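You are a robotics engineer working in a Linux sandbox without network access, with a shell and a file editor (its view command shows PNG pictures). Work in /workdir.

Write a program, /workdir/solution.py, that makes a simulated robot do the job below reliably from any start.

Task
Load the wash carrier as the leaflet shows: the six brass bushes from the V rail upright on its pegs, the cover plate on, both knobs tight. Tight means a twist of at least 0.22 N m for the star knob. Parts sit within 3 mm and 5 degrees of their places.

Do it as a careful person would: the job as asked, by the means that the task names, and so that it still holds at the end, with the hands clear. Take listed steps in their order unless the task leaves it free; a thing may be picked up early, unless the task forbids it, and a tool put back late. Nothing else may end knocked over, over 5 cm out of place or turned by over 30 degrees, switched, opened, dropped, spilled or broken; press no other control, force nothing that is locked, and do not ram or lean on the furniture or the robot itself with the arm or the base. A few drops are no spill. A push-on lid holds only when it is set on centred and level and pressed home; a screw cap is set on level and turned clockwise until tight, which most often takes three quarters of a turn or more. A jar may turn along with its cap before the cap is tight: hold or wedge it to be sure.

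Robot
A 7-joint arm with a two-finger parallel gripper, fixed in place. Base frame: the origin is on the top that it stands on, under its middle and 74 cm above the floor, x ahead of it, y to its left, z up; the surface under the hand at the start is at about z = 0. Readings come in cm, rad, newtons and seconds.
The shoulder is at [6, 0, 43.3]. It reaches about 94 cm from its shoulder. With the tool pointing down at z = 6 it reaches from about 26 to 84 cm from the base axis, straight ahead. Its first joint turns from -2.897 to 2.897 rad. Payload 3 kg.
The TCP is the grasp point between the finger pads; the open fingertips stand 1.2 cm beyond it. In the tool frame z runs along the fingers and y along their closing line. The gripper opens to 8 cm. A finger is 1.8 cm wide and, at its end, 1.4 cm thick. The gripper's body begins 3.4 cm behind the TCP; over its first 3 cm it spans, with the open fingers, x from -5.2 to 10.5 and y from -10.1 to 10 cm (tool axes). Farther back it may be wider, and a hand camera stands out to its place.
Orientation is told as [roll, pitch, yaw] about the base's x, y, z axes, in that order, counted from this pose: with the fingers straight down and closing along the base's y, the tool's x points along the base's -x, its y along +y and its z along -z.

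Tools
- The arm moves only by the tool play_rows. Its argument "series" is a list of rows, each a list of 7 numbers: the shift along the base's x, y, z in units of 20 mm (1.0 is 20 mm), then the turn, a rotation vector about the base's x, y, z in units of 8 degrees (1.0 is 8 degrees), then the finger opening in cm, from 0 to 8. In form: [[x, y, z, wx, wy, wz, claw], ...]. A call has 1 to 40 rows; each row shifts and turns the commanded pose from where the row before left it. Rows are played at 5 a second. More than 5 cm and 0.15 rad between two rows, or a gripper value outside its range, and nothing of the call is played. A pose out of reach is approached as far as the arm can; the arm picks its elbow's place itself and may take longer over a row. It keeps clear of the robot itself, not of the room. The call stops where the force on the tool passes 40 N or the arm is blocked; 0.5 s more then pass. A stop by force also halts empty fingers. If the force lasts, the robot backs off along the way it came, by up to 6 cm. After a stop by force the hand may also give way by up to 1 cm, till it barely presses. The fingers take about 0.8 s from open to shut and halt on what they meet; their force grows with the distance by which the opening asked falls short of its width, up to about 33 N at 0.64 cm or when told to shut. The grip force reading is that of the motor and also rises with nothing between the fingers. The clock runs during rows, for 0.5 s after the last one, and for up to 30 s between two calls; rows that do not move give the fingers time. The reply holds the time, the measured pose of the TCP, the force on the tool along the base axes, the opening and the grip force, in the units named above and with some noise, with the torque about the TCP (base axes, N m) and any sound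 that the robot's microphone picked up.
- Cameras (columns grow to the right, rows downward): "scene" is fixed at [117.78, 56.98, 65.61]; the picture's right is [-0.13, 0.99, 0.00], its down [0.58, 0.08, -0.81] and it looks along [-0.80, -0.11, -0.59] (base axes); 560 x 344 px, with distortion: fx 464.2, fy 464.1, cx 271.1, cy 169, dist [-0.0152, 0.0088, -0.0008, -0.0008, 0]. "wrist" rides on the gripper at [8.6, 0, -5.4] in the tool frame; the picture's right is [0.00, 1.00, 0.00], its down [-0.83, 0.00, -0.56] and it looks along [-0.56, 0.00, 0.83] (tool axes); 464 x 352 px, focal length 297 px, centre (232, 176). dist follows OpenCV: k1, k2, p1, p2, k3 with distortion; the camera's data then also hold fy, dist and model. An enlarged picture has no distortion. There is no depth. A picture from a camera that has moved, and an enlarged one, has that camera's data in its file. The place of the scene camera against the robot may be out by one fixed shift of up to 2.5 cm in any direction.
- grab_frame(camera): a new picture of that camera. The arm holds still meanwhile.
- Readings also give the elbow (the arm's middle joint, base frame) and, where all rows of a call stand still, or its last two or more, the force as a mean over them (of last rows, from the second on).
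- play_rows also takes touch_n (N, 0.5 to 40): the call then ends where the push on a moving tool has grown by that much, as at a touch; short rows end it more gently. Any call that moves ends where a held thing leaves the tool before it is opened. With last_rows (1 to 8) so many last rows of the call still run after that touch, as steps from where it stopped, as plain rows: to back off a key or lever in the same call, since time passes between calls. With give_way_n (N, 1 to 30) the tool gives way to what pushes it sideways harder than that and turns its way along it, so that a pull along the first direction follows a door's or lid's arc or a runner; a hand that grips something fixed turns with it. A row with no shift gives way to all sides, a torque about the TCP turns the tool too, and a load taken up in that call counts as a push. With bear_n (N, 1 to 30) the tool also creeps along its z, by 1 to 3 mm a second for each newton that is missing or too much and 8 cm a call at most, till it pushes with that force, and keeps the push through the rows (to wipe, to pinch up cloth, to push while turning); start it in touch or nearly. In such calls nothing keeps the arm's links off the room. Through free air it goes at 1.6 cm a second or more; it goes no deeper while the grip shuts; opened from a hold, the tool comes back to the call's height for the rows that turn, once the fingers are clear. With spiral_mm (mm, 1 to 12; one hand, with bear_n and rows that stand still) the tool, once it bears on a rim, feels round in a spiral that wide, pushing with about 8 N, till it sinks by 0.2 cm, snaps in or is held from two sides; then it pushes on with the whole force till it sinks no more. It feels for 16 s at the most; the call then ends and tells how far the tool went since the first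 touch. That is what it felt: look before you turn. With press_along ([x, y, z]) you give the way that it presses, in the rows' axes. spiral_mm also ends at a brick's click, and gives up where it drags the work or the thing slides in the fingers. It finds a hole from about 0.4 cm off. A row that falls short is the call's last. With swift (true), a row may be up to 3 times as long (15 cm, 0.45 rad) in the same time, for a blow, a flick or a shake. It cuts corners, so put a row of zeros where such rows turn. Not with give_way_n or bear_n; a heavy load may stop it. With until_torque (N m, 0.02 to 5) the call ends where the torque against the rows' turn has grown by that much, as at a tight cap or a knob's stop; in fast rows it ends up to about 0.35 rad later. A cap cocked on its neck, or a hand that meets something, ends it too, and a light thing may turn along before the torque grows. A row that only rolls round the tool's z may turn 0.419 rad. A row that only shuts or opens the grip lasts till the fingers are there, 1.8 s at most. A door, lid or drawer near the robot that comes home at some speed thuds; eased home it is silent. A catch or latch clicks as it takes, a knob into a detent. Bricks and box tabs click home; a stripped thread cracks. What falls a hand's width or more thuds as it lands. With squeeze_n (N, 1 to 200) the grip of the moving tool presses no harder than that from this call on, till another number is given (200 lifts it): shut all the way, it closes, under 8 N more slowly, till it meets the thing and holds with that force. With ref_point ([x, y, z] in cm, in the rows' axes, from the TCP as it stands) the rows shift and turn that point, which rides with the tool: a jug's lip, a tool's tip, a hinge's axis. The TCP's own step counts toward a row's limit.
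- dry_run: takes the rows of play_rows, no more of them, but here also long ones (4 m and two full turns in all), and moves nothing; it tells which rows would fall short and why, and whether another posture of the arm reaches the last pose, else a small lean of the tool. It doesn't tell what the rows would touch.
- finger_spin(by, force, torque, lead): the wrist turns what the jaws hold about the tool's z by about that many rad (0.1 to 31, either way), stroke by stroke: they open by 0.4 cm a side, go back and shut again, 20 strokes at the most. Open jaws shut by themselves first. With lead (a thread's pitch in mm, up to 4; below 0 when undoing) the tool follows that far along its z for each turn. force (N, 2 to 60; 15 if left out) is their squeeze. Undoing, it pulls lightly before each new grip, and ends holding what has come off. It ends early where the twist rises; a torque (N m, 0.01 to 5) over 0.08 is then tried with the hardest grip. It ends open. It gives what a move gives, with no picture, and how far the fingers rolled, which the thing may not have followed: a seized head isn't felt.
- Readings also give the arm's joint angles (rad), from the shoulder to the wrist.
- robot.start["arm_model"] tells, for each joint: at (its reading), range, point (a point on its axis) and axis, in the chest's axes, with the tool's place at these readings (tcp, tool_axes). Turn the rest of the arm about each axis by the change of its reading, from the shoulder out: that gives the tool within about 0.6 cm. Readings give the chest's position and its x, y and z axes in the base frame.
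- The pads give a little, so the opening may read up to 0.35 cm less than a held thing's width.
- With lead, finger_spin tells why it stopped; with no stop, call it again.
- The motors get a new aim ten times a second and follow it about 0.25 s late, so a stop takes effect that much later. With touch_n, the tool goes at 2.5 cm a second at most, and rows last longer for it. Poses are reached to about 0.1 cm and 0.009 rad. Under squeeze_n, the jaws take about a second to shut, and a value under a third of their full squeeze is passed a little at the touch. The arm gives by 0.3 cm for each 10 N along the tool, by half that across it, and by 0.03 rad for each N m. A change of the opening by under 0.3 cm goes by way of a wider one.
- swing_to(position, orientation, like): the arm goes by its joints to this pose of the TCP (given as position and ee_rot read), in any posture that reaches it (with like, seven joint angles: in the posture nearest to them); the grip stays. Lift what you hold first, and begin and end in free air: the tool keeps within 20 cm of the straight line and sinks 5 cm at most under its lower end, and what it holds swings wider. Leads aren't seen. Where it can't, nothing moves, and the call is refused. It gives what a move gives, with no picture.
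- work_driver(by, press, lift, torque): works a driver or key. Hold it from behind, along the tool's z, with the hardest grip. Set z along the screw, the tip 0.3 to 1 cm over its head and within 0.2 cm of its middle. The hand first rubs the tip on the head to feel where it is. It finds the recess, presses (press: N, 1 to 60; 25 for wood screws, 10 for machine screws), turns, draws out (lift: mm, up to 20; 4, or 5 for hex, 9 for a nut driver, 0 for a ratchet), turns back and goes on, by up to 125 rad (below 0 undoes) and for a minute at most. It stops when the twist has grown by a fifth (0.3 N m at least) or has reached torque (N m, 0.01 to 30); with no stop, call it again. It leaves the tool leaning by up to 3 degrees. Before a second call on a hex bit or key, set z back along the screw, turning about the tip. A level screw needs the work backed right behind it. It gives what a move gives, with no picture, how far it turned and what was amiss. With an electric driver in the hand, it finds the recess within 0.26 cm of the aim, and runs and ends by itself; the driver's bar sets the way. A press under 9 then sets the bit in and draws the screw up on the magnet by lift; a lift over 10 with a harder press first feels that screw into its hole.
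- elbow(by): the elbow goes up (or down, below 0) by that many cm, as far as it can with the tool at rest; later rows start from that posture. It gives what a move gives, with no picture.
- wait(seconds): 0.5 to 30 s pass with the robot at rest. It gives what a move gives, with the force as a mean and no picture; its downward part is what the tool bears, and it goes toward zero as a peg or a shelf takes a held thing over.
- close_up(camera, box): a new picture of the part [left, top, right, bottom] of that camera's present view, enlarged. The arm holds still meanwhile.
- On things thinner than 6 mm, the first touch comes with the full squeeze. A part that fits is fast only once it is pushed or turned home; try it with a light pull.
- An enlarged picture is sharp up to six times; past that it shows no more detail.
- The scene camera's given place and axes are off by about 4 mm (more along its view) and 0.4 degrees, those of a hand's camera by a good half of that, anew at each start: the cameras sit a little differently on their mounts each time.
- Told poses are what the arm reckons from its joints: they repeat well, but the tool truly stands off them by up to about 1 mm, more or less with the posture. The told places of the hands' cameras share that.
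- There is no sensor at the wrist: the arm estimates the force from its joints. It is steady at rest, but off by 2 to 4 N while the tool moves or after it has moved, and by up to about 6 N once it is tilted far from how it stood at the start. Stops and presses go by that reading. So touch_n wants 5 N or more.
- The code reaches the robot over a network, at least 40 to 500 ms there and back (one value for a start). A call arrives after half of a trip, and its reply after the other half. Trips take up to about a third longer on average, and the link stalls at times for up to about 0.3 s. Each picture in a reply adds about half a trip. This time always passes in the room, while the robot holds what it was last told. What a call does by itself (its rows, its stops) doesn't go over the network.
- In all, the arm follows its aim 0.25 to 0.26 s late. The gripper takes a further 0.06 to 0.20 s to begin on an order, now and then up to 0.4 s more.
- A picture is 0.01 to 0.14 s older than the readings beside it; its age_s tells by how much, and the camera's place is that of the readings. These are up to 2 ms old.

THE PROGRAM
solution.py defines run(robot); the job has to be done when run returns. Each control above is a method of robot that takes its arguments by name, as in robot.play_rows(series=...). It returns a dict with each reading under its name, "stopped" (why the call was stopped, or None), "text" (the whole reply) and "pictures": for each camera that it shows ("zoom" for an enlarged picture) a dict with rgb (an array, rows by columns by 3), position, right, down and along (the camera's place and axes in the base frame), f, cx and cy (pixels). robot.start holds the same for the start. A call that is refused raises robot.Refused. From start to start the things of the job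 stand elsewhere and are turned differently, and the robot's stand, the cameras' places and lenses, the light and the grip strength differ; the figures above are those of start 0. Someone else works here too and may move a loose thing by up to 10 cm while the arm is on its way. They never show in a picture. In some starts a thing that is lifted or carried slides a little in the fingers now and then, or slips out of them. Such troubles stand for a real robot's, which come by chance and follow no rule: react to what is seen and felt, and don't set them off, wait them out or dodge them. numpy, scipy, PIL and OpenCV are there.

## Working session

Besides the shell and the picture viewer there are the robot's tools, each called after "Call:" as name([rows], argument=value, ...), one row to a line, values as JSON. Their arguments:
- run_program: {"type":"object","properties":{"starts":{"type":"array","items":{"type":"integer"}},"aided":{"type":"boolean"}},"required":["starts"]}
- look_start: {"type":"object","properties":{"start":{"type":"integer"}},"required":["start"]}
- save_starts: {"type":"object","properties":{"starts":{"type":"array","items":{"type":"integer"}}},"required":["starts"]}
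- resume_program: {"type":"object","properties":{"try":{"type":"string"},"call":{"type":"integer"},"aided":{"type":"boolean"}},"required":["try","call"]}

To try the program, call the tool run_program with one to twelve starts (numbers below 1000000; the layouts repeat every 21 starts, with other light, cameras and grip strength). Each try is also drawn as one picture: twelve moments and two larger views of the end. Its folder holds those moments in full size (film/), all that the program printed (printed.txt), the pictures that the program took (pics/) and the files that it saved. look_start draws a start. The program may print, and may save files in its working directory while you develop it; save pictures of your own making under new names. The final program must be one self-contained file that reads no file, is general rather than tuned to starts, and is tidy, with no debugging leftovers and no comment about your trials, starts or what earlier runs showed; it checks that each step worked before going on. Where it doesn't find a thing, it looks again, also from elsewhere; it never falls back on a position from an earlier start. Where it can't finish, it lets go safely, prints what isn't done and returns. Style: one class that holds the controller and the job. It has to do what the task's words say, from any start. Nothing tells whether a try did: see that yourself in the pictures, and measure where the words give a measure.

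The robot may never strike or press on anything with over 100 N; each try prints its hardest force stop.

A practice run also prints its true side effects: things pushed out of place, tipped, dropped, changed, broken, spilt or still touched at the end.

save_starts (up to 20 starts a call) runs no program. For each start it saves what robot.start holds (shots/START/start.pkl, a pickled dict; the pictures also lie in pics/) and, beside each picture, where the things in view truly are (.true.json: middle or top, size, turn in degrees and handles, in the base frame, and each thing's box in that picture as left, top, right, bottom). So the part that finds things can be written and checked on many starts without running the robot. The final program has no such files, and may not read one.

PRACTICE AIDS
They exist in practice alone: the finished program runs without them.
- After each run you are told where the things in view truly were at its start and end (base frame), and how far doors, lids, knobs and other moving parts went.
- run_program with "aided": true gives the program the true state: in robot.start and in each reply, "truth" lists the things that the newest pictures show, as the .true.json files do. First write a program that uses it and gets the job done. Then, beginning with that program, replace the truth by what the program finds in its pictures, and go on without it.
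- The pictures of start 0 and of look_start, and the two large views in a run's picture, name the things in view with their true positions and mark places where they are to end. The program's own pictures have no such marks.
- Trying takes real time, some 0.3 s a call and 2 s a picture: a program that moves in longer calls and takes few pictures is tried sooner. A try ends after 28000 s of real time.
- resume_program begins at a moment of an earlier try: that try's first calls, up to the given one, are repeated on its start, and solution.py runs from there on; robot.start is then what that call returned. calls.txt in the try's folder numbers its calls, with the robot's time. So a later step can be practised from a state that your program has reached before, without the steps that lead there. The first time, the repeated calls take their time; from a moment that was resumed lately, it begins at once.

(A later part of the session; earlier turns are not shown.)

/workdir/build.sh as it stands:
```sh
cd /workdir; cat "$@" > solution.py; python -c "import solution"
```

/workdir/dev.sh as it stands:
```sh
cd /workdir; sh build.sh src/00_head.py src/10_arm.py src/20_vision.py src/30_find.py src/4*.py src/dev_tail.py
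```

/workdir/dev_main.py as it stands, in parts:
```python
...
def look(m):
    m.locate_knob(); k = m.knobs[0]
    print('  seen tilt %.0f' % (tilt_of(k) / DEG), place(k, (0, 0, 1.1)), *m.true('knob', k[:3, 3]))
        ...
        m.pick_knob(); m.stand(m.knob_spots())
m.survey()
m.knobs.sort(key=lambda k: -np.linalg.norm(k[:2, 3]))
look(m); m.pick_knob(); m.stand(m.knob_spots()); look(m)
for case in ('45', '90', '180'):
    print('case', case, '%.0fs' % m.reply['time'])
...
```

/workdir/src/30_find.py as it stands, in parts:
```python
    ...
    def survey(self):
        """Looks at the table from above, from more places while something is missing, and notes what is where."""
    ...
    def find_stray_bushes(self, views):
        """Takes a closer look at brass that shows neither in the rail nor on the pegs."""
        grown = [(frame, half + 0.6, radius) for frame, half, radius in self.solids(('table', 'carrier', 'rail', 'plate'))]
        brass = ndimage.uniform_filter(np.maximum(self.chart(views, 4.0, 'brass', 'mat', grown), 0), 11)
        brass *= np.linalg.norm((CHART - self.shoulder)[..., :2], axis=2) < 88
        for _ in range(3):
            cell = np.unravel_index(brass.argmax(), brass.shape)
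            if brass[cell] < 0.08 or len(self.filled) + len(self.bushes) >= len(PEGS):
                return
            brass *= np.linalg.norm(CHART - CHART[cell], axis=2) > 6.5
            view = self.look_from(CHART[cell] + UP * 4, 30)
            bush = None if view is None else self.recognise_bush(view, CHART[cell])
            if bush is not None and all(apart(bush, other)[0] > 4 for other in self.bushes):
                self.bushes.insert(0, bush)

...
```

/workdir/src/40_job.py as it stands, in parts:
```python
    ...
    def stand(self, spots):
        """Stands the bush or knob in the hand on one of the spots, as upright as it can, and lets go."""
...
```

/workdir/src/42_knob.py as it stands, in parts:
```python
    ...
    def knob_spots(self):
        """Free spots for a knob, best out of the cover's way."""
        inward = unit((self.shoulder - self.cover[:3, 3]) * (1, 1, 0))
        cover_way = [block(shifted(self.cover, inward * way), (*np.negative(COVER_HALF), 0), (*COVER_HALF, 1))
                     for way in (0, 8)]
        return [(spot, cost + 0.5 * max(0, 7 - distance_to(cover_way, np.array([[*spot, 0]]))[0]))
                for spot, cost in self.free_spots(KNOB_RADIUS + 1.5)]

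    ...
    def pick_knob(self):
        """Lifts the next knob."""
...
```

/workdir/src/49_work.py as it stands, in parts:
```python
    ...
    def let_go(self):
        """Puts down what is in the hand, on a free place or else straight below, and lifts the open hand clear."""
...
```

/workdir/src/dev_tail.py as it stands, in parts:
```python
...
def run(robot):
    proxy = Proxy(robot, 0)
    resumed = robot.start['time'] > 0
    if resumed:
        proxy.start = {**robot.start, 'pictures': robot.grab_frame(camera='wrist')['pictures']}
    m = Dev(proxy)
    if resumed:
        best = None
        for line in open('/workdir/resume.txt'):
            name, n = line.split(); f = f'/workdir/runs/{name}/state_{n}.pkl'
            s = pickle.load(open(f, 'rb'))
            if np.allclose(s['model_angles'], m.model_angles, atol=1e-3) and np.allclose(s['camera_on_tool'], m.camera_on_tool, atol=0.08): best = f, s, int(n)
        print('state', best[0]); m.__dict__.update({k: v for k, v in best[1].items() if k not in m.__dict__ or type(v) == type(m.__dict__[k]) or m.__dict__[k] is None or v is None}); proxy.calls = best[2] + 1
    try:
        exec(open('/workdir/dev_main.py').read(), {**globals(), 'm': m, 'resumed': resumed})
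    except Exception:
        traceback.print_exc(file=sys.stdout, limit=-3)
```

Call:
run_program(starts=[29,25,21,40,27,32], aided=true)

```text
start 29: the program ran to its end; ended at 117 s after 46 calls; force stops 0; side effects: none; picture: runs/027_start29/film.png
truly, at the start (base frame, cm): wash carrier middle [21.2, -49.1, 5.2], turned -50.0 degrees; brass bush middle [20.5, -20.5, 5.9], turned 45.0 degrees; brass bush middle [25.9, -25.9, 5.9], turned 45.0 degrees; brass bush middle [31.3, -31.3, 5.9], turned 45.0 degrees; brass bush middle [36.6, -36.6, 5.9], turned 45.0 degrees; brass bush middle [42.0, -42.0, 5.9], turned 45.0 degrees; brass bush middle [47.4, -47.4, 5.9], turned 45.0 degrees; blue cover plate middle [45.1, -73.8, 2.2], turned -49.0 degrees; star knob middle [5.2, -32.9, 1.1], turned 40.0 degrees; star knob middle [-2.5, -23.1, 1.1], turned 162.0 degrees; leaflet middle [47.9, -21.9, 13.3], turned -45.0 degrees
truly, at the end (base frame, cm): wash carrier middle [21.2, -49.1, 5.2], turned -50.0 degrees; brass bush middle [20.5, -20.5, 5.9], turned 45.0 degrees; brass bush middle [25.9, -25.9, 5.9], turned 45.0 degrees; brass bush middle [31.3, -31.3, 5.9], turned 45.0 degrees; brass bush middle [36.6, -36.6, 5.9], turned 45.0 degrees; brass bush middle [42.0, -42.0, 5.9], turned 45.0 degrees; brass bush middle [47.4, -47.4, 5.9], turned 45.0 degrees; blue cover plate middle [45.1, -73.8, 2.2], turned -49.0 degrees; star knob middle [56.6, -57.6, 1.1], turned 150.0 degrees; star knob middle [-2.5, -23.1, 1.1], turned 162.0 degrees; safety goggles middle [85.9, -49.9, 3.7], turned -60.0 degrees; nail brush middle [76.0, -35.7, 1.7], turned 25.0 degrees; leaflet middle [47.9, -21.9, 13.3], turned -45.0 degrees
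  seen tilt 0 [  5.26 -32.97   1.1 ] true [5.2, -32.9, 1.1] 40.0 0
  seen tilt 0 [ 56.63 -57.61   1.1 ] true [56.6, -57.6, 1.1] 150.0 0
case 45 99s
Traceback (most recent call last):
  File "solution.py", line 640, in close_up
    return self.as_view(self.robot.close_up(camera='wrist', box=box)['pictures']['zoom'])
           ~~~~~~~~~~~~^^^^^^^^^^^^^^^^^^^^^^^^^^^^^^^^^^^^^^^^^^^^^^^^^^^^^^^^^^^^^^^^^^
  File "solution.py", line 1857, in as_view
    {**v, 'rgb': picture['rgb'], 'open': v['open'].astype(bool), 'tool': self.tool, 'state': self.state(False)}, R.truth), f)
                                                                                             ~~~~~~~~~~^^^^^^^
  File "solution.py", line 1862, in state
    return pickle.loads(pickle.dumps({k: v for k, v in self.__dict__.items() if k not in skip}))
                        ~~~~~~~~~~~~^^^^^^^^^^^^^^^^^^^^^^^^^^^^^^^^^^^^^^^^^^^^^^^^^^^^^^^^^^^
AttributeError: Can't get local object 'pretend.<locals>.<lambda>'

start 25: the program ran to its end; ended at 92 s after 45 calls; force stops 0; side effects: none; picture: runs/027_start25/film.png
truly, at the start (base frame, cm): wash carrier middle [25.8, -42.7, 5.2], turned -32.0 degrees; brass bush middle [24.0, -17.0, 5.9], turned 45.0 degrees; brass bush middle [29.4, -22.3, 5.9], turned 45.0 degrees; brass bush middle [34.8, -27.7, 5.9], turned 45.0 degrees; brass bush middle [40.2, -33.1, 5.9], turned 45.0 degrees; brass bush middle [45.5, -38.5, 5.9], turned 45.0 degrees; brass bush middle [50.9, -43.8, 5.9], turned 45.0 degrees; blue cover plate middle [55.5, -68.0, 2.2], turned -136.0 degrees; star knob middle [2.8, -23.9, 1.1], turned -74.0 degrees; star knob middle [9.5, -28.6, 1.1], turned 127.0 degrees; leaflet middle [51.7, -11.4, 13.3],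 turned -47.0 degrees
truly, at the end (base frame, cm): wash carrier middle [25.8, -42.7, 5.2], turned -32.0 degrees; brass bush middle [24.0, -17.0, 5.9], turned 45.0 degrees; brass bush middle [29.4, -22.3, 5.9], turned 45.0 degrees; brass bush middle [34.8, -27.7, 5.9], turned 45.0 degrees; brass bush middle [40.2, -33.1, 5.9], turned 45.0 degrees; brass bush middle [45.5, -38.5, 5.9], turned 45.0 degrees; brass bush middle [50.9, -43.8, 5.9], turned 45.0 degrees; blue cover plate middle [55.5, -68.0, 2.2], turned -136.0 degrees; star knob middle [2.8, -23.9, 1.1], turned -74.0 degrees; star knob middle [26.5, -62.5, 1.1], turned 142.0 degrees
  seen tilt 0 [  9.47 -28.59   1.1 ] true [9.5, -28.6, 1.1] 127.0 0
  seen tilt 0 [ 26.48 -62.53   1.1 ] true [26.5, -62.5, 1.1] 142.0 0
case 45 81s
Traceback (most recent call last):
  File "solution.py", line 640, in close_up
    return self.as_view(self.robot.close_up(camera='wrist', box=box)['pictures']['zoom'])
           ~~~~~~~~~~~~^^^^^^^^^^^^^^^^^^^^^^^^^^^^^^^^^^^^^^^^^^^^^^^^^^^^^^^^^^^^^^^^^^
  File "solution.py", line 1857, in as_view
    {**v, 'rgb': picture['rgb'], 'open': v['open'].astype(bool), 'tool': self.tool, 'state': self.state(False)}, R.truth), f)
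                                                                                             ~~~~~~~~~~^^^^^^^
  File "solution.py", line 1862, in state
    return pickle.loads(pickle.dumps({k: v for k, v in self.__dict__.items() if k not in skip}))
                        ~~~~~~~~~~~~^^^^^^^^^^^^^^^^^^^^^^^^^^^^^^^^^^^^^^^^^^^^^^^^^^^^^^^^^^^
AttributeError: Can't get local object 'pretend.<locals>.<lambda>'

start 21: the program ran to its end; ended at 66 s after 28 calls; force stops 0; side effects: none; picture: runs/027_start21/film.png
truly, at the start (base frame, cm): wash carrier middle [42.3, 37.1, 5.2], turned 31.0 degrees; brass bush middle [9.9, 31.1, 5.9], turned 135.0 degrees; brass bush middle [15.3, 36.5, 5.9], turned 135.0 degrees; brass bush middle [20.6, 41.9, 5.9], turned 135.0 degrees; brass bush middle [26.0, 47.2, 5.9], turned 135.0 degrees; brass bush middle [31.4, 52.6, 5.9], turned 135.0 degrees; brass bush middle [36.8, 58.0, 5.9], turned 135.0 degrees; blue cover plate middle [55.2, 67.1, 2.2], turned 129.0 degrees; star knob middle [27.8, 18.0, 1.1], turned 103.0 degrees; star knob middle [21.0, 23.1, 1.1], turned 85.0 degrees; leaflet middle [6.6, 54.9, 13.3], turned 45.0 degrees
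truly, at the end (base frame, cm): wash carrier middle [42.3, 37.1, 5.2], turned 31.0 degrees; brass bush middle [9.9, 31.1, 5.9], turned 135.0 degrees; brass bush middle [20.6, 41.9, 5.9], turned 135.0 degrees; brass bush middle [26.0, 47.2, 5.9], turned 135.0 degrees; brass bush middle [31.4, 52.6, 5.9], turned 135.0 degrees; brass bush middle [36.8, 58.0, 5.9], turned 135.0 degrees; blue cover plate middle [55.2, 67.1, 2.2], turned 129.0 degrees; star knob middle [22.2, 15.7, 1.1], turned 105.0 degrees; star knob middle [21.0, 23.1, 1.1], turned 85.0 degrees; leaflet middle [6.6, 54.9, 13.3], turned 45.0 degrees
  seen tilt 0 [27.75 17.99  1.1 ] true [27.8, 18.0, 1.1] 103.0 0
Traceback (most recent call last):
  File "solution.py", line 1663, in pick_knob
    self.need(self.holding, 'the knob could not be gripped')
    ~~~~~~~~~^^^^^^^^^^^^^^^^^^^^^^^^^^^^^^^^^^^^^^^^^^^^^^^
  File "solution.py", line 1902, in need
    CarrierLoader.need(condition, setback)
    ~~~~~~~~~~~~~~~~~~^^^^^^^^^^^^^^^^^^^^
  File "solution.py", line 612, in need
    raise RuntimeError(setback)
RuntimeError: the knob could not be gripped

start 40: the program ran to its end; ended at 116 s after 53 calls; force stops 0; side effects: none; picture: runs/027_start40/film.png
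truly, at the start (base frame, cm): wash carrier middle [44.9, -1.8, 5.2], turned -163.0 degrees; brass bush middle [29.0, 15.0, 5.9], turned 90.0 degrees; brass bush middle [36.6, 15.0, 5.9], turned 90.0 degrees; brass bush middle [44.2, 15.0, 5.9], turned 90.0 degrees; brass bush middle [51.8, 15.0, 5.9], turned 90.0 degrees; brass bush middle [59.4, 15.0, 5.9], turned 90.0 degrees; brass bush middle [67.0, 15.0, 5.9], turned 90.0 degrees; blue cover plate middle [89.9, 2.2, 2.2], turned 156.0 degrees; star knob middle [41.8, 21.1, 1.1], turned -162.0 degrees; star knob middle [16.4, 10.0, 1.1], turned 16.0 degrees
truly, at the end (base frame, cm): wash carrier middle [44.9, -1.8, 5.2], turned -163.0 degrees; brass bush middle [29.0, 15.0, 5.9], turned 90.0 degrees; brass bush middle [59.4, 15.0, 5.9], turned 90.0 degrees; brass bush middle [67.0, 15.0, 5.9], turned 90.0 degrees; blue cover plate middle [89.9, 2.2, 2.2], turned 156.0 degrees; star knob middle [68.6, -10.0, 1.1], turned 177.0 degrees; star knob middle [16.4, 10.0, 1.1], turned 16.0 degrees
  seen tilt 0 [41.72 21.14  1.1 ] true [41.8, 21.1, 1.1] -162.0 0
  seen tilt 0 [68.57 -9.93  1.1 ] true [68.6, -10.0, 1.1] 177.0 0
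case 45 104s
Traceback (most recent call last):
  File "solution.py", line 640, in close_up
    return self.as_view(self.robot.close_up(camera='wrist', box=box)['pictures']['zoom'])
           ~~~~~~~~~~~~^^^^^^^^^^^^^^^^^^^^^^^^^^^^^^^^^^^^^^^^^^^^^^^^^^^^^^^^^^^^^^^^^^
  File "solution.py", line 1857, in as_view
    {**v, 'rgb': picture['rgb'], 'open': v['open'].astype(bool), 'tool': self.tool, 'state': self.state(False)}, R.truth), f)
                                                                                             ~~~~~~~~~~^^^^^^^
  File "solution.py", line 1862, in state
    return pickle.loads(pickle.dumps({k: v for k, v in self.__dict__.items() if k not in skip}))
                        ~~~~~~~~~~~~^^^^^^^^^^^^^^^^^^^^^^^^^^^^^^^^^^^^^^^^^^^^^^^^^^^^^^^^^^^
AttributeError: Can't get local object 'pretend.<locals>.<lambda>'

start 27: the program ran to its end; ended at 105 s after 48 calls; force stops 0; side effects: none; picture: runs/027_start27/film.png
truly, at the start (base frame, cm): wash carrier middle [55.1, -12.3, 5.2], turned -16.0 degrees; brass bush middle [29.0, 5.0, 5.9], turned 90.0 degrees; brass bush middle [36.6, 5.0, 5.9], turned 90.0 degrees; brass bush middle [44.2, 5.0, 5.9], turned 90.0 degrees; brass bush middle [51.8, 5.0, 5.9], turned 90.0 degrees; brass bush middle [59.4, 5.0, 5.9], turned 90.0 degrees; brass bush middle [67.0, 5.0, 5.9], turned 90.0 degrees; blue cover plate middle [90.0, -7.6, 2.2], turned 1.0 degrees; star knob middle [32.7, -13.6, 1.1], turned -165.0 degrees; star knob middle [29.6, 14.9, 1.1], turned 111.0 degrees
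truly, at the end (base frame, cm): wash carrier middle [55.1, -12.3, 5.2], turned -16.0 degrees; brass bush middle [29.0, 5.0, 5.9], turned 90.0 degrees; brass bush middle [36.6, 5.0, 5.9], turned 90.0 degrees; brass bush middle [59.4, 5.0, 5.9], turned 90.0 degrees; brass bush middle [67.0, 5.0, 5.9], turned 90.0 degrees; blue cover plate middle [90.0, -7.6, 2.2], turned 1.0 degrees; star knob middle [75.6, -21.5, 1.1], turned -150.0 degrees
  seen tilt 0 [ 32.73 -13.65   1.1 ] true [32.7, -13.6, 1.1] -165.0 0
  seen tilt 0 [ 75.64 -21.55   1.1 ] true [75.6, -21.5, 1.1] -150.0 0
case 45 94s
Traceback (most recent call last):
  File "solution.py", line 640, in close_up
    return self.as_view(self.robot.close_up(camera='wrist', box=box)['pictures']['zoom'])
           ~~~~~~~~~~~~^^^^^^^^^^^^^^^^^^^^^^^^^^^^^^^^^^^^^^^^^^^^^^^^^^^^^^^^^^^^^^^^^^
  File "solution.py", line 1857, in as_view
    {**v, 'rgb': picture['rgb'], 'open': v['open'].astype(bool), 'tool': self.tool, 'state': self.state(False)}, R.truth), f)
                                                                                             ~~~~~~~~~~^^^^^^^
  File "solution.py", line 1862, in state
    return pickle.loads(pickle.dumps({k: v for k, v in self.__dict__.items() if k not in skip}))
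                        ~~~~~~~~~~~~^^^^^^^^^^^^^^^^^^^^^^^^^^^^^^^^^^^^^^^^^^^^^^^^^^^^^^^^^^^
AttributeError: Can't get local object 'pretend.<locals>.<lambda>'

start 32: the program ran to its end; ended at 113 s after 47 calls; force stops 0; side effects: none; picture: runs/027_start32/film.png
truly, at the start (base frame, cm): wash carrier middle [29.3, -40.0, 5.2], turned -45.0 degrees; brass bush middle [27.6, -13.4, 5.9], turned 45.0 degrees; brass bush middle [33.0, -18.8, 5.9], turned 45.0 degrees; brass bush middle [38.3, -24.2, 5.9], turned 45.0 degrees; brass bush middle [43.7, -29.6, 5.9], turned 45.0 degrees; brass bush middle [49.1, -34.9, 5.9], turned 45.0 degrees; brass bush middle [54.4, -40.3, 5.9], turned 45.0 degrees; blue cover plate middle [65.2, -59.8, 2.2], turned -120.0 degrees; star knob middle [16.1, -18.9, 1.1], turned 20.0 degrees; star knob middle [10.3, -28.2, 1.1], turned -95.0 degrees; leaflet middle [58.6, -7.7, 13.3], turned -44.0 degrees; work gloves middle [28.5, 19.7, 1.3], turned -37.0 degrees
truly, at the end (base frame, cm): wash carrier middle [29.3, -40.0, 5.2], turned -45.0 degrees; brass bush middle [27.6, -13.4, 5.9], turned 45.0 degrees; brass bush middle [33.0, -18.8, 5.9], turned 45.0 degrees; brass bush middle [38.3, -24.2, 5.9], turned 45.0 degrees; brass bush middle [54.4, -40.3, 5.9], turned 45.0 degrees; blue cover plate middle [65.2, -59.8, 2.2], turned -120.0 degrees; star knob middle [16.1, -18.9, 1.1], turned 20.0 degrees; star knob middle [41.0, -58.0, 1.1], turned -30.0 degrees
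  seen tilt 0 [ 10.36 -28.21   1.1 ] true [10.3, -28.2, 1.1] -95.0 0
  seen tilt 0 [ 40.95 -57.92   1.1 ] true [41.0, -58.0, 1.1] -30.0 0
case 45 102s
Traceback (most recent call last):
  File "solution.py", line 640, in close_up
    return self.as_view(self.robot.close_up(camera='wrist', box=box)['pictures']['zoom'])
           ~~~~~~~~~~~~^^^^^^^^^^^^^^^^^^^^^^^^^^^^^^^^^^^^^^^^^^^^^^^^^^^^^^^^^^^^^^^^^^
  File "solution.py", line 1857, in as_view
    {**v, 'rgb': picture['rgb'], 'open': v['open'].astype(bool), 'tool': self.tool, 'state': self.state(False)}, R.truth), f)
                                                                                             ~~~~~~~~~~^^^^^^^
  File "solution.py", line 1862, in state
    return pickle.loads(pickle.dumps({k: v for k, v in self.__dict__.items() if k not in skip}))
                        ~~~~~~~~~~~~^^^^^^^^^^^^^^^^^^^^^^^^^^^^^^^^^^^^^^^^^^^^^^^^^^^^^^^^^^^
AttributeError: Can't get local object 'pretend.<locals>.<lambda>'
```

```bash
cd /workdir && sed -i "s/if k not in skip}))/if k not in skip and not callable(v)}))/" src/dev_tail.py && python - <<'E'
s=open('dev_main.py').read()
s=s.replace("""m.survey()
m.knobs.sort(key=lambda k: -np.linalg.norm(k[:2, 3]))
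look(m); m.pick_knob(); m.stand(m.knob_spots()); look(m)
""","""for _ in range(3):
    m.survey()
    m.knobs.sort(key=lambda k: -np.linalg.norm(k[:2, 3]))
    try:
        look(m); m.pick_knob(); m.stand(m.knob_spots()); look(m); break
    except RuntimeError as e:
        print('  setback', e); m.let_go()
""")
open('dev_main.py','w').write(s)
E
sh dev.sh
```

```text
(no output)
```

Call:
run_program(starts=[29,25,21,40,27,32], aided=true)

```text
start 29: the program ran to its end; ended at 417 s after 171 calls; force stops 0; side effects: none; picture: runs/028_start29/film.png
truly, at the start (base frame, cm): wash carrier middle [21.2, -49.1, 5.2], turned -50.0 degrees; brass bush middle [20.5, -20.5, 5.9], turned 45.0 degrees; brass bush middle [25.9, -25.9, 5.9], turned 45.0 degrees; brass bush middle [31.3, -31.3, 5.9], turned 45.0 degrees; brass bush middle [36.6, -36.6, 5.9], turned 45.0 degrees; brass bush middle [42.0, -42.0, 5.9], turned 45.0 degrees; brass bush middle [47.4, -47.4, 5.9], turned 45.0 degrees; blue cover plate middle [45.1, -73.8, 2.2], turned -49.0 degrees; star knob middle [5.2, -32.9, 1.1], turned 40.0 degrees; star knob middle [-2.5, -23.1, 1.1], turned 162.0 degrees; leaflet middle [47.9, -21.9, 13.3], turned -45.0 degrees
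truly, at the end (base frame, cm): wash carrier middle [21.2, -49.1, 5.2], turned -50.0 degrees; brass bush middle [20.5, -20.5, 5.9], turned 45.0 degrees; brass bush middle [25.9, -25.9, 5.9], turned 45.0 degrees; brass bush middle [31.3, -31.3, 5.9], turned 45.0 degrees; brass bush middle [36.6, -36.6, 5.9], turned 45.0 degrees; brass bush middle [42.0, -42.0, 5.9], turned 45.0 degrees; brass bush middle [47.4, -47.4, 5.9], turned 45.0 degrees; blue cover plate middle [45.1, -73.8, 2.2], turned -49.0 degrees; star knob middle [8.0, -24.9, 1.1], turned 162.0 degrees; star knob middle [-2.5, -23.1, 1.1], turned 162.0 degrees; leaflet middle [47.9, -21.9, 13.3], turned -45.0 degrees
  seen tilt 0 [  5.26 -32.96   1.1 ] true [5.2, -32.9, 1.1] 40.0 0
  seen tilt 0 [ 56.63 -57.58   1.1 ] true [56.6, -57.6, 1.1] 150.0 0
case 45 98s
  seen tilt 41 [  8.66 -24.87   1.41] true [8.6, -24.8, 1.4] 154.0 41
  seen tilt 0 [ 56.53 -57.52   1.1 ] true [56.5, -57.5, 1.1] -135.0 0
case 90 190s
  seen tilt 41 [  9.38 -23.42   1.41] true [9.4, -23.4, 1.4] -88.0 41
  seen tilt 0 [ 56.58 -57.38   1.1 ] true [56.6, -57.4, 1.1] -45.0 0
case 180 280s
  seen tilt 41 [  9.26 -23.48   1.41] true [9.3, -23.5, 1.4] -15.0 41
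  seen tilt 90 [  8.35 -25.32   1.8 ] true [8.3, -25.3, 1.8] -72.0 90
  seen tilt 0 [  8.06 -24.94   1.1 ] true [8.0, -24.9, 1.1] 162.0 0

start 25: the program ran to its end; ended at 381 s after 173 calls; force stops 0; side effects: wc knob1 on the floor; picture: runs/028_start25/film.png
truly, at the start (base frame, cm): wash carrier middle [25.8, -42.7, 5.2], turned -32.0 degrees; brass bush middle [24.0, -17.0, 5.9], turned 45.0 degrees; brass bush middle [29.4, -22.3, 5.9], turned 45.0 degrees; brass bush middle [34.8, -27.7, 5.9], turned 45.0 degrees; brass bush middle [40.2, -33.1, 5.9], turned 45.0 degrees; brass bush middle [45.5, -38.5, 5.9], turned 45.0 degrees; brass bush middle [50.9, -43.8, 5.9], turned 45.0 degrees; blue cover plate middle [55.5, -68.0, 2.2], turned -136.0 degrees; star knob middle [2.8, -23.9, 1.1], turned -74.0 degrees; star knob middle [9.5, -28.6, 1.1], turned 127.0 degrees; leaflet middle [51.7, -11.4, 13.3], turned -47.0 degrees
truly, at the end (base frame, cm): wash carrier middle [25.8, -42.7, 5.2], turned -32.0 degrees; brass bush middle [24.0, -17.0, 5.9], turned 45.0 degrees; brass bush middle [29.4, -22.3, 5.9], turned 45.0 degrees; brass bush middle [34.8, -27.7, 5.9], turned 45.0 degrees; brass bush middle [40.2, -33.1, 5.9], turned 45.0 degrees; brass bush middle [45.5, -38.5, 5.9], turned 45.0 degrees; brass bush middle [50.9, -43.8, 5.9], turned 45.0 degrees; blue cover plate middle [55.5, -68.0, 2.2], turned -136.0 degrees; star knob middle [2.8, -23.9, 1.1], turned -74.0 degrees
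  seen tilt 0 [  9.51 -28.6    1.1 ] true [9.5, -28.6, 1.1] 127.0 0
  seen tilt 0 [ 26.5  -62.54   1.1 ] true [26.5, -62.5, 1.1] 142.0 0
case 45 81s
  seen tilt 41 [ 27.18 -62.48   1.41] true [27.2, -62.5, 1.4] 162.0 41
  seen tilt 0 [ 26.49 -62.53   1.1 ] true [26.4, -62.5, 1.1] 180.0 0
case 90 152s
  seen tilt 92 [ 24.03 -60.41   1.78] true [24.0, -60.3, 1.7] -33.0 93
  seen tilt 0 [ 26.58 -62.5    1.1 ] true [26.5, -62.5, 1.1] 59.0 0
case 180 239s
  seen tilt 93 [ 23.86 -60.14   1.79] true [23.8, -60.1, 1.7] 135.0 93
  seen tilt 180 [ 26.86 -62.16   1.1 ] true [26.8, -62.2, 1.1] 128.0 180
  setback what looked like a knob is none, or has been moved
Traceback (most recent call last):
  File "<string>", line 16, in right
  File "<string>", line 12, in look
  File "solution.py", line 1615, in locate_knob
    raise RuntimeError('what looked like a knob is none, or has been moved')
RuntimeError: what looked like a knob is none, or has been moved

During handling of the above exception, another exception occurred:

Traceback (most recent call last):
  File "<string>", line 16, in right
  File "<string>", line 12, in look
  File "solution.py", line 1615, in locate_knob
    raise RuntimeError('what looked like a knob is none, or has been moved')
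RuntimeError: what looked like a knob is none, or has been moved

start 21: the program ran to its end; ended at 306 s after 126 calls; force stops 0; side effects: none; picture: runs/028_start21/film.png
truly, at the start (base frame, cm): wash carrier middle [42.3, 37.1, 5.2], turned 31.0 degrees; brass bush middle [9.9, 31.1, 5.9], turned 135.0 degrees; brass bush middle [15.3, 36.5, 5.9], turned 135.0 degrees; brass bush middle [20.6, 41.9, 5.9], turned 135.0 degrees; brass bush middle [26.0, 47.2, 5.9], turned 135.0 degrees; brass bush middle [31.4, 52.6, 5.9], turned 135.0 degrees; brass bush middle [36.8, 58.0, 5.9], turned 135.0 degrees; blue cover plate middle [55.2, 67.1, 2.2], turned 129.0 degrees; star knob middle [27.8, 18.0, 1.1], turned 103.0 degrees; star knob middle [21.0, 23.1, 1.1], turned 85.0 degrees; leaflet middle [6.6, 54.9, 13.3], turned 45.0 degrees
truly, at the end (base frame, cm): wash carrier middle [42.3, 37.1, 5.2], turned 31.0 degrees; brass bush middle [9.9, 31.1, 5.9], turned 135.0 degrees; brass bush middle [15.3, 36.5, 5.9], turned 135.0 degrees; brass bush middle [20.6, 41.9, 5.9], turned 135.0 degrees; brass bush middle [31.4, 52.6, 5.9], turned 135.0 degrees; brass bush middle [36.8, 58.0, 5.9], turned 135.0 degrees; blue cover plate middle [55.2, 67.1, 2.2], turned 129.0 degrees; star knob middle [27.7, 23.7, 1.1], turned -139.0 degrees; star knob middle [21.0, 23.1, 1.1], turned 85.0 degrees; leaflet middle [6.6, 54.9, 13.3], turned 45.0 degrees
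  seen tilt 0 [27.76 18.    1.1 ] true [27.8, 18.0, 1.1] 103.0 0
  seen tilt 0 [65.18 42.58  1.1 ] true [65.2, 42.6, 1.1] 26.0 0
case 45 93s
  seen tilt 41 [34.06 16.93  1.43] true [34.1, 16.9, 1.4] 79.0 41
  seen tilt 0 [34.54 16.48  1.1 ] true [34.5, 16.4, 1.1] -21.0 0
case 90 174s
  seen tilt 0 [32.15 15.82  1.1 ] true [32.2, 15.8, 1.1] 107.0 0
case 180 220s
  seen tilt 0 [32.12 15.71  1.1 ] true [32.1, 15.7, 1.1] -139.0 0
  setback the fingers did not shut properly on the knob
  seen tilt 0 [27.72 23.8   1.1 ] true [27.7, 23.7, 1.1] -139.0 0

start 40: the program ran to its end; ended at 341 s after 151 calls; force stops 0; side effects: wc knob0 on the floor; picture: runs/028_start40/film.png
truly, at the start (base frame, cm): wash carrier middle [44.9, -1.8, 5.2], turned -163.0 degrees; brass bush middle [29.0, 15.0, 5.9], turned 90.0 degrees; brass bush middle [36.6, 15.0, 5.9], turned 90.0 degrees; brass bush middle [44.2, 15.0, 5.9], turned 90.0 degrees; brass bush middle [51.8, 15.0, 5.9], turned 90.0 degrees; brass bush middle [59.4, 15.0, 5.9], turned 90.0 degrees; brass bush middle [67.0, 15.0, 5.9], turned 90.0 degrees; blue cover plate middle [89.9, 2.2, 2.2], turned 156.0 degrees; star knob middle [41.8, 21.1, 1.1], turned -162.0 degrees; star knob middle [16.4, 10.0, 1.1], turned 16.0 degrees
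truly, at the end (base frame, cm): wash carrier middle [44.9, -1.8, 5.2], turned -163.0 degrees; brass bush middle [29.0, 15.0, 5.9], turned 90.0 degrees; brass bush middle [36.6, 15.0, 5.9], turned 90.0 degrees; brass bush middle [44.2, 15.0, 5.9], turned 90.0 degrees; brass bush middle [51.8, 15.0, 5.9], turned 90.0 degrees; brass bush middle [59.4, 15.0, 5.9], turned 90.0 degrees; brass bush middle [67.0, 15.0, 5.9], turned 90.0 degrees; blue cover plate middle [89.9, 2.2, 2.2], turned 156.0 degrees; star knob middle [139.7, -78.8, -72.2], turned 144.0 degrees; star knob middle [16.4, 10.0, 1.1], turned 16.0 degrees
  seen tilt 0 [41.74 21.14  1.1 ] true [41.8, 21.1, 1.1] -162.0 0
  seen tilt 0 [68.59 -9.97  1.1 ] true [68.6, -10.1, 1.1] 177.0 0
case 45 107s
  seen tilt 41 [68.57 -9.31  1.41] true [68.6, -9.4, 1.4] -170.0 41
  seen tilt 0 [68.46 -9.88  1.1 ] true [68.5, -10.0, 1.1] -158.0 0
case 90 183s
  seen tilt 90 [ 66.79 -10.05   1.8 ] true [66.8, -10.1, 1.8] 25.0 90
  seen tilt 0 [ 68.47 -10.07   1.1 ] true [68.5, -10.2, 1.1] -89.0 0
case 180 264s
  seen tilt 88 [68.32 -9.58  1.8 ] true [68.3, -9.6, 1.8] 22.0 90
  setback the knob slipped out of the fingers
Traceback (most recent call last):
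  File "solution.py", line 593, in move
    ran = self.play(self.rows(poses, speed, spin), **options)
  File "solution.py", line 586, in play
    self.note(self.robot.play_rows(series=rows[first:first + 40], **options))
    ~~~~~~~~~^^^^^^^^^^^^^^^^^^^^^^^^^^^^^^^^^^^^^^^^^^^^^^^^^^^^^^^^^^^^^^^^
  File "solution.py", line 547, in note
    raise RuntimeError(f'the {lost} slipped out of the fingers')
RuntimeError: the knob slipped out of the fingers

During handling of the above exception, another exception occurred:

Traceback (most recent call last):
  File "<string>", line 16, in right
  File "<string>", line 12, in look
  File "solution.py", line 1615, in locate_knob
    raise RuntimeError('what looked like a knob is none, or has been moved')
RuntimeError: what looked like a knob is none, or has been moved

start 27: the program ran to its end; ended at 311 s after 134 calls; force stops 0; side effects: none; picture: runs/028_start27/film.png
truly, at the start (base frame, cm): wash carrier middle [55.1, -12.3, 5.2], turned -16.0 degrees; brass bush middle [29.0, 5.0, 5.9], turned 90.0 degrees; brass bush middle [36.6, 5.0, 5.9], turned 90.0 degrees; brass bush middle [44.2, 5.0, 5.9], turned 90.0 degrees; brass bush middle [51.8, 5.0, 5.9], turned 90.0 degrees; brass bush middle [59.4, 5.0, 5.9], turned 90.0 degrees; brass bush middle [67.0, 5.0, 5.9], turned 90.0 degrees; blue cover plate middle [90.0, -7.6, 2.2], turned 1.0 degrees; star knob middle [32.7, -13.6, 1.1], turned -165.0 degrees; star knob middle [29.6, 14.9, 1.1], turned 111.0 degrees
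truly, at the end (base frame, cm): wash carrier middle [55.1, -12.3, 5.2], turned -16.0 degrees; brass bush middle [29.0, 5.0, 5.9], turned 90.0 degrees; brass bush middle [36.6, 5.0, 5.9], turned 90.0 degrees; brass bush middle [44.2, 5.0, 5.9], turned 90.0 degrees; brass bush middle [51.8, 5.0, 5.9], turned 90.0 degrees; brass bush middle [59.4, 5.0, 5.9], turned 90.0 degrees; brass bush middle [67.0, 5.0, 5.9], turned 90.0 degrees; blue cover plate middle [90.0, -7.6, 2.2], turned 1.0 degrees; star knob middle [27.9, -11.2, 1.1], turned -36.0 degrees; star knob middle [29.6, 14.9, 1.1], turned 111.0 degrees; leaflet middle [50.7, 31.0, 13.3], turned 0.0 degrees; work gloves middle [6.2, 29.1, 1.3], turned 8.0 degrees
  seen tilt 0 [ 32.74 -13.63   1.1 ] true [32.7, -13.6, 1.1] -165.0 0
  seen tilt 0 [ 75.69 -21.44   1.1 ] true [75.7, -21.4, 1.1] -105.0 0
case 45 96s
  setback the knob slipped out of the fingers
  seen tilt 0 [ 76.01 -21.47   1.1 ] true [76.0, -21.4, 1.1] -100.0 0
case 90 133s
  seen tilt 41 [ 29.35 -12.66   1.41] true [29.3, -12.6, 1.4] 9.0 41
  seen tilt 0 [ 30.1  -13.47   1.1 ] true [30.0, -13.4, 1.1] -132.0 0
case 180 222s
  seen tilt 0 [ 28.05 -11.31   1.1 ] true [28.0, -11.3, 1.1] -36.0 0
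  setback the knob slipped out of the fingers
  seen tilt 0 [29.68 14.93  1.1 ] true [29.6, 14.9, 1.1] 111.0 0

start 32: the program ran to its end; ended at 466 s after 201 calls; force stops 0; side effects: none; picture: runs/028_start32/film.png
truly, at the start (base frame, cm): wash carrier middle [29.3, -40.0, 5.2], turned -45.0 degrees; brass bush middle [27.6, -13.4, 5.9], turned 45.0 degrees; brass bush middle [33.0, -18.8, 5.9], turned 45.0 degrees; brass bush middle [38.3, -24.2, 5.9], turned 45.0 degrees; brass bush middle [43.7, -29.6, 5.9], turned 45.0 degrees; brass bush middle [49.1, -34.9, 5.9], turned 45.0 degrees; brass bush middle [54.4, -40.3, 5.9], turned 45.0 degrees; blue cover plate middle [65.2, -59.8, 2.2], turned -120.0 degrees; star knob middle [16.1, -18.9, 1.1], turned 20.0 degrees; star knob middle [10.3, -28.2, 1.1], turned -95.0 degrees; leaflet middle [58.6, -7.7, 13.3], turned -44.0 degrees; work gloves middle [28.5, 19.7, 1.3], turned -37.0 degrees
truly, at the end (base frame, cm): wash carrier middle [29.3, -40.0, 5.2], turned -45.0 degrees; brass bush middle [27.6, -13.4, 5.9], turned 45.0 degrees; brass bush middle [33.0, -18.8, 5.9], turned 45.0 degrees; brass bush middle [38.3, -24.2, 5.9], turned 45.0 degrees; brass bush middle [43.7, -29.6, 5.9], turned 45.0 degrees; brass bush middle [49.1, -34.9, 5.9], turned 45.0 degrees; brass bush middle [54.4, -40.3, 5.9], turned 45.0 degrees; blue cover plate middle [65.2, -59.8, 2.2], turned -120.0 degrees; star knob middle [16.1, -18.9, 1.1], turned 20.0 degrees; star knob middle [2.3, -19.0, 1.7], turned -175.0 degrees
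  seen tilt 0 [ 10.36 -28.22   1.1 ] true [10.3, -28.2, 1.1] -95.0 0
  seen tilt 0 [ 40.57 -58.5    1.1 ] true [40.6, -58.6, 1.1] -30.0 0
case 45 102s
  seen tilt 0 [ 41.69 -57.39   1.1 ] true [41.7, -57.5, 1.1] 11.0 0
case 90 142s
  seen tilt 0 [ 42.29 -56.29   1.1 ] true [42.3, -56.4, 1.1] 60.0 0
case 180 185s
  seen tilt 90 [ 41.52 -58.95   1.75] true [41.5, -59.0, 1.7] 135.0 90
  seen tilt 180 [  3.31 -20.75   1.1 ] true [3.3, -20.7, 1.1] -106.0 180
  seen tilt 90 [  2.68 -19.     1.8 ] true [2.3, -19.0, 1.7] -177.0 90
  seen tilt 90 [  3.44 -19.01   1.75] true [3.4, -19.0, 1.8] -180.0 90
  seen tilt 90 [  3.45 -18.99   1.75] true [3.4, -19.0, 1.8] 180.0 90
  seen tilt 90 [  3.08 -18.96   1.8 ] true [2.7, -19.0, 1.8] -180.0 90
```

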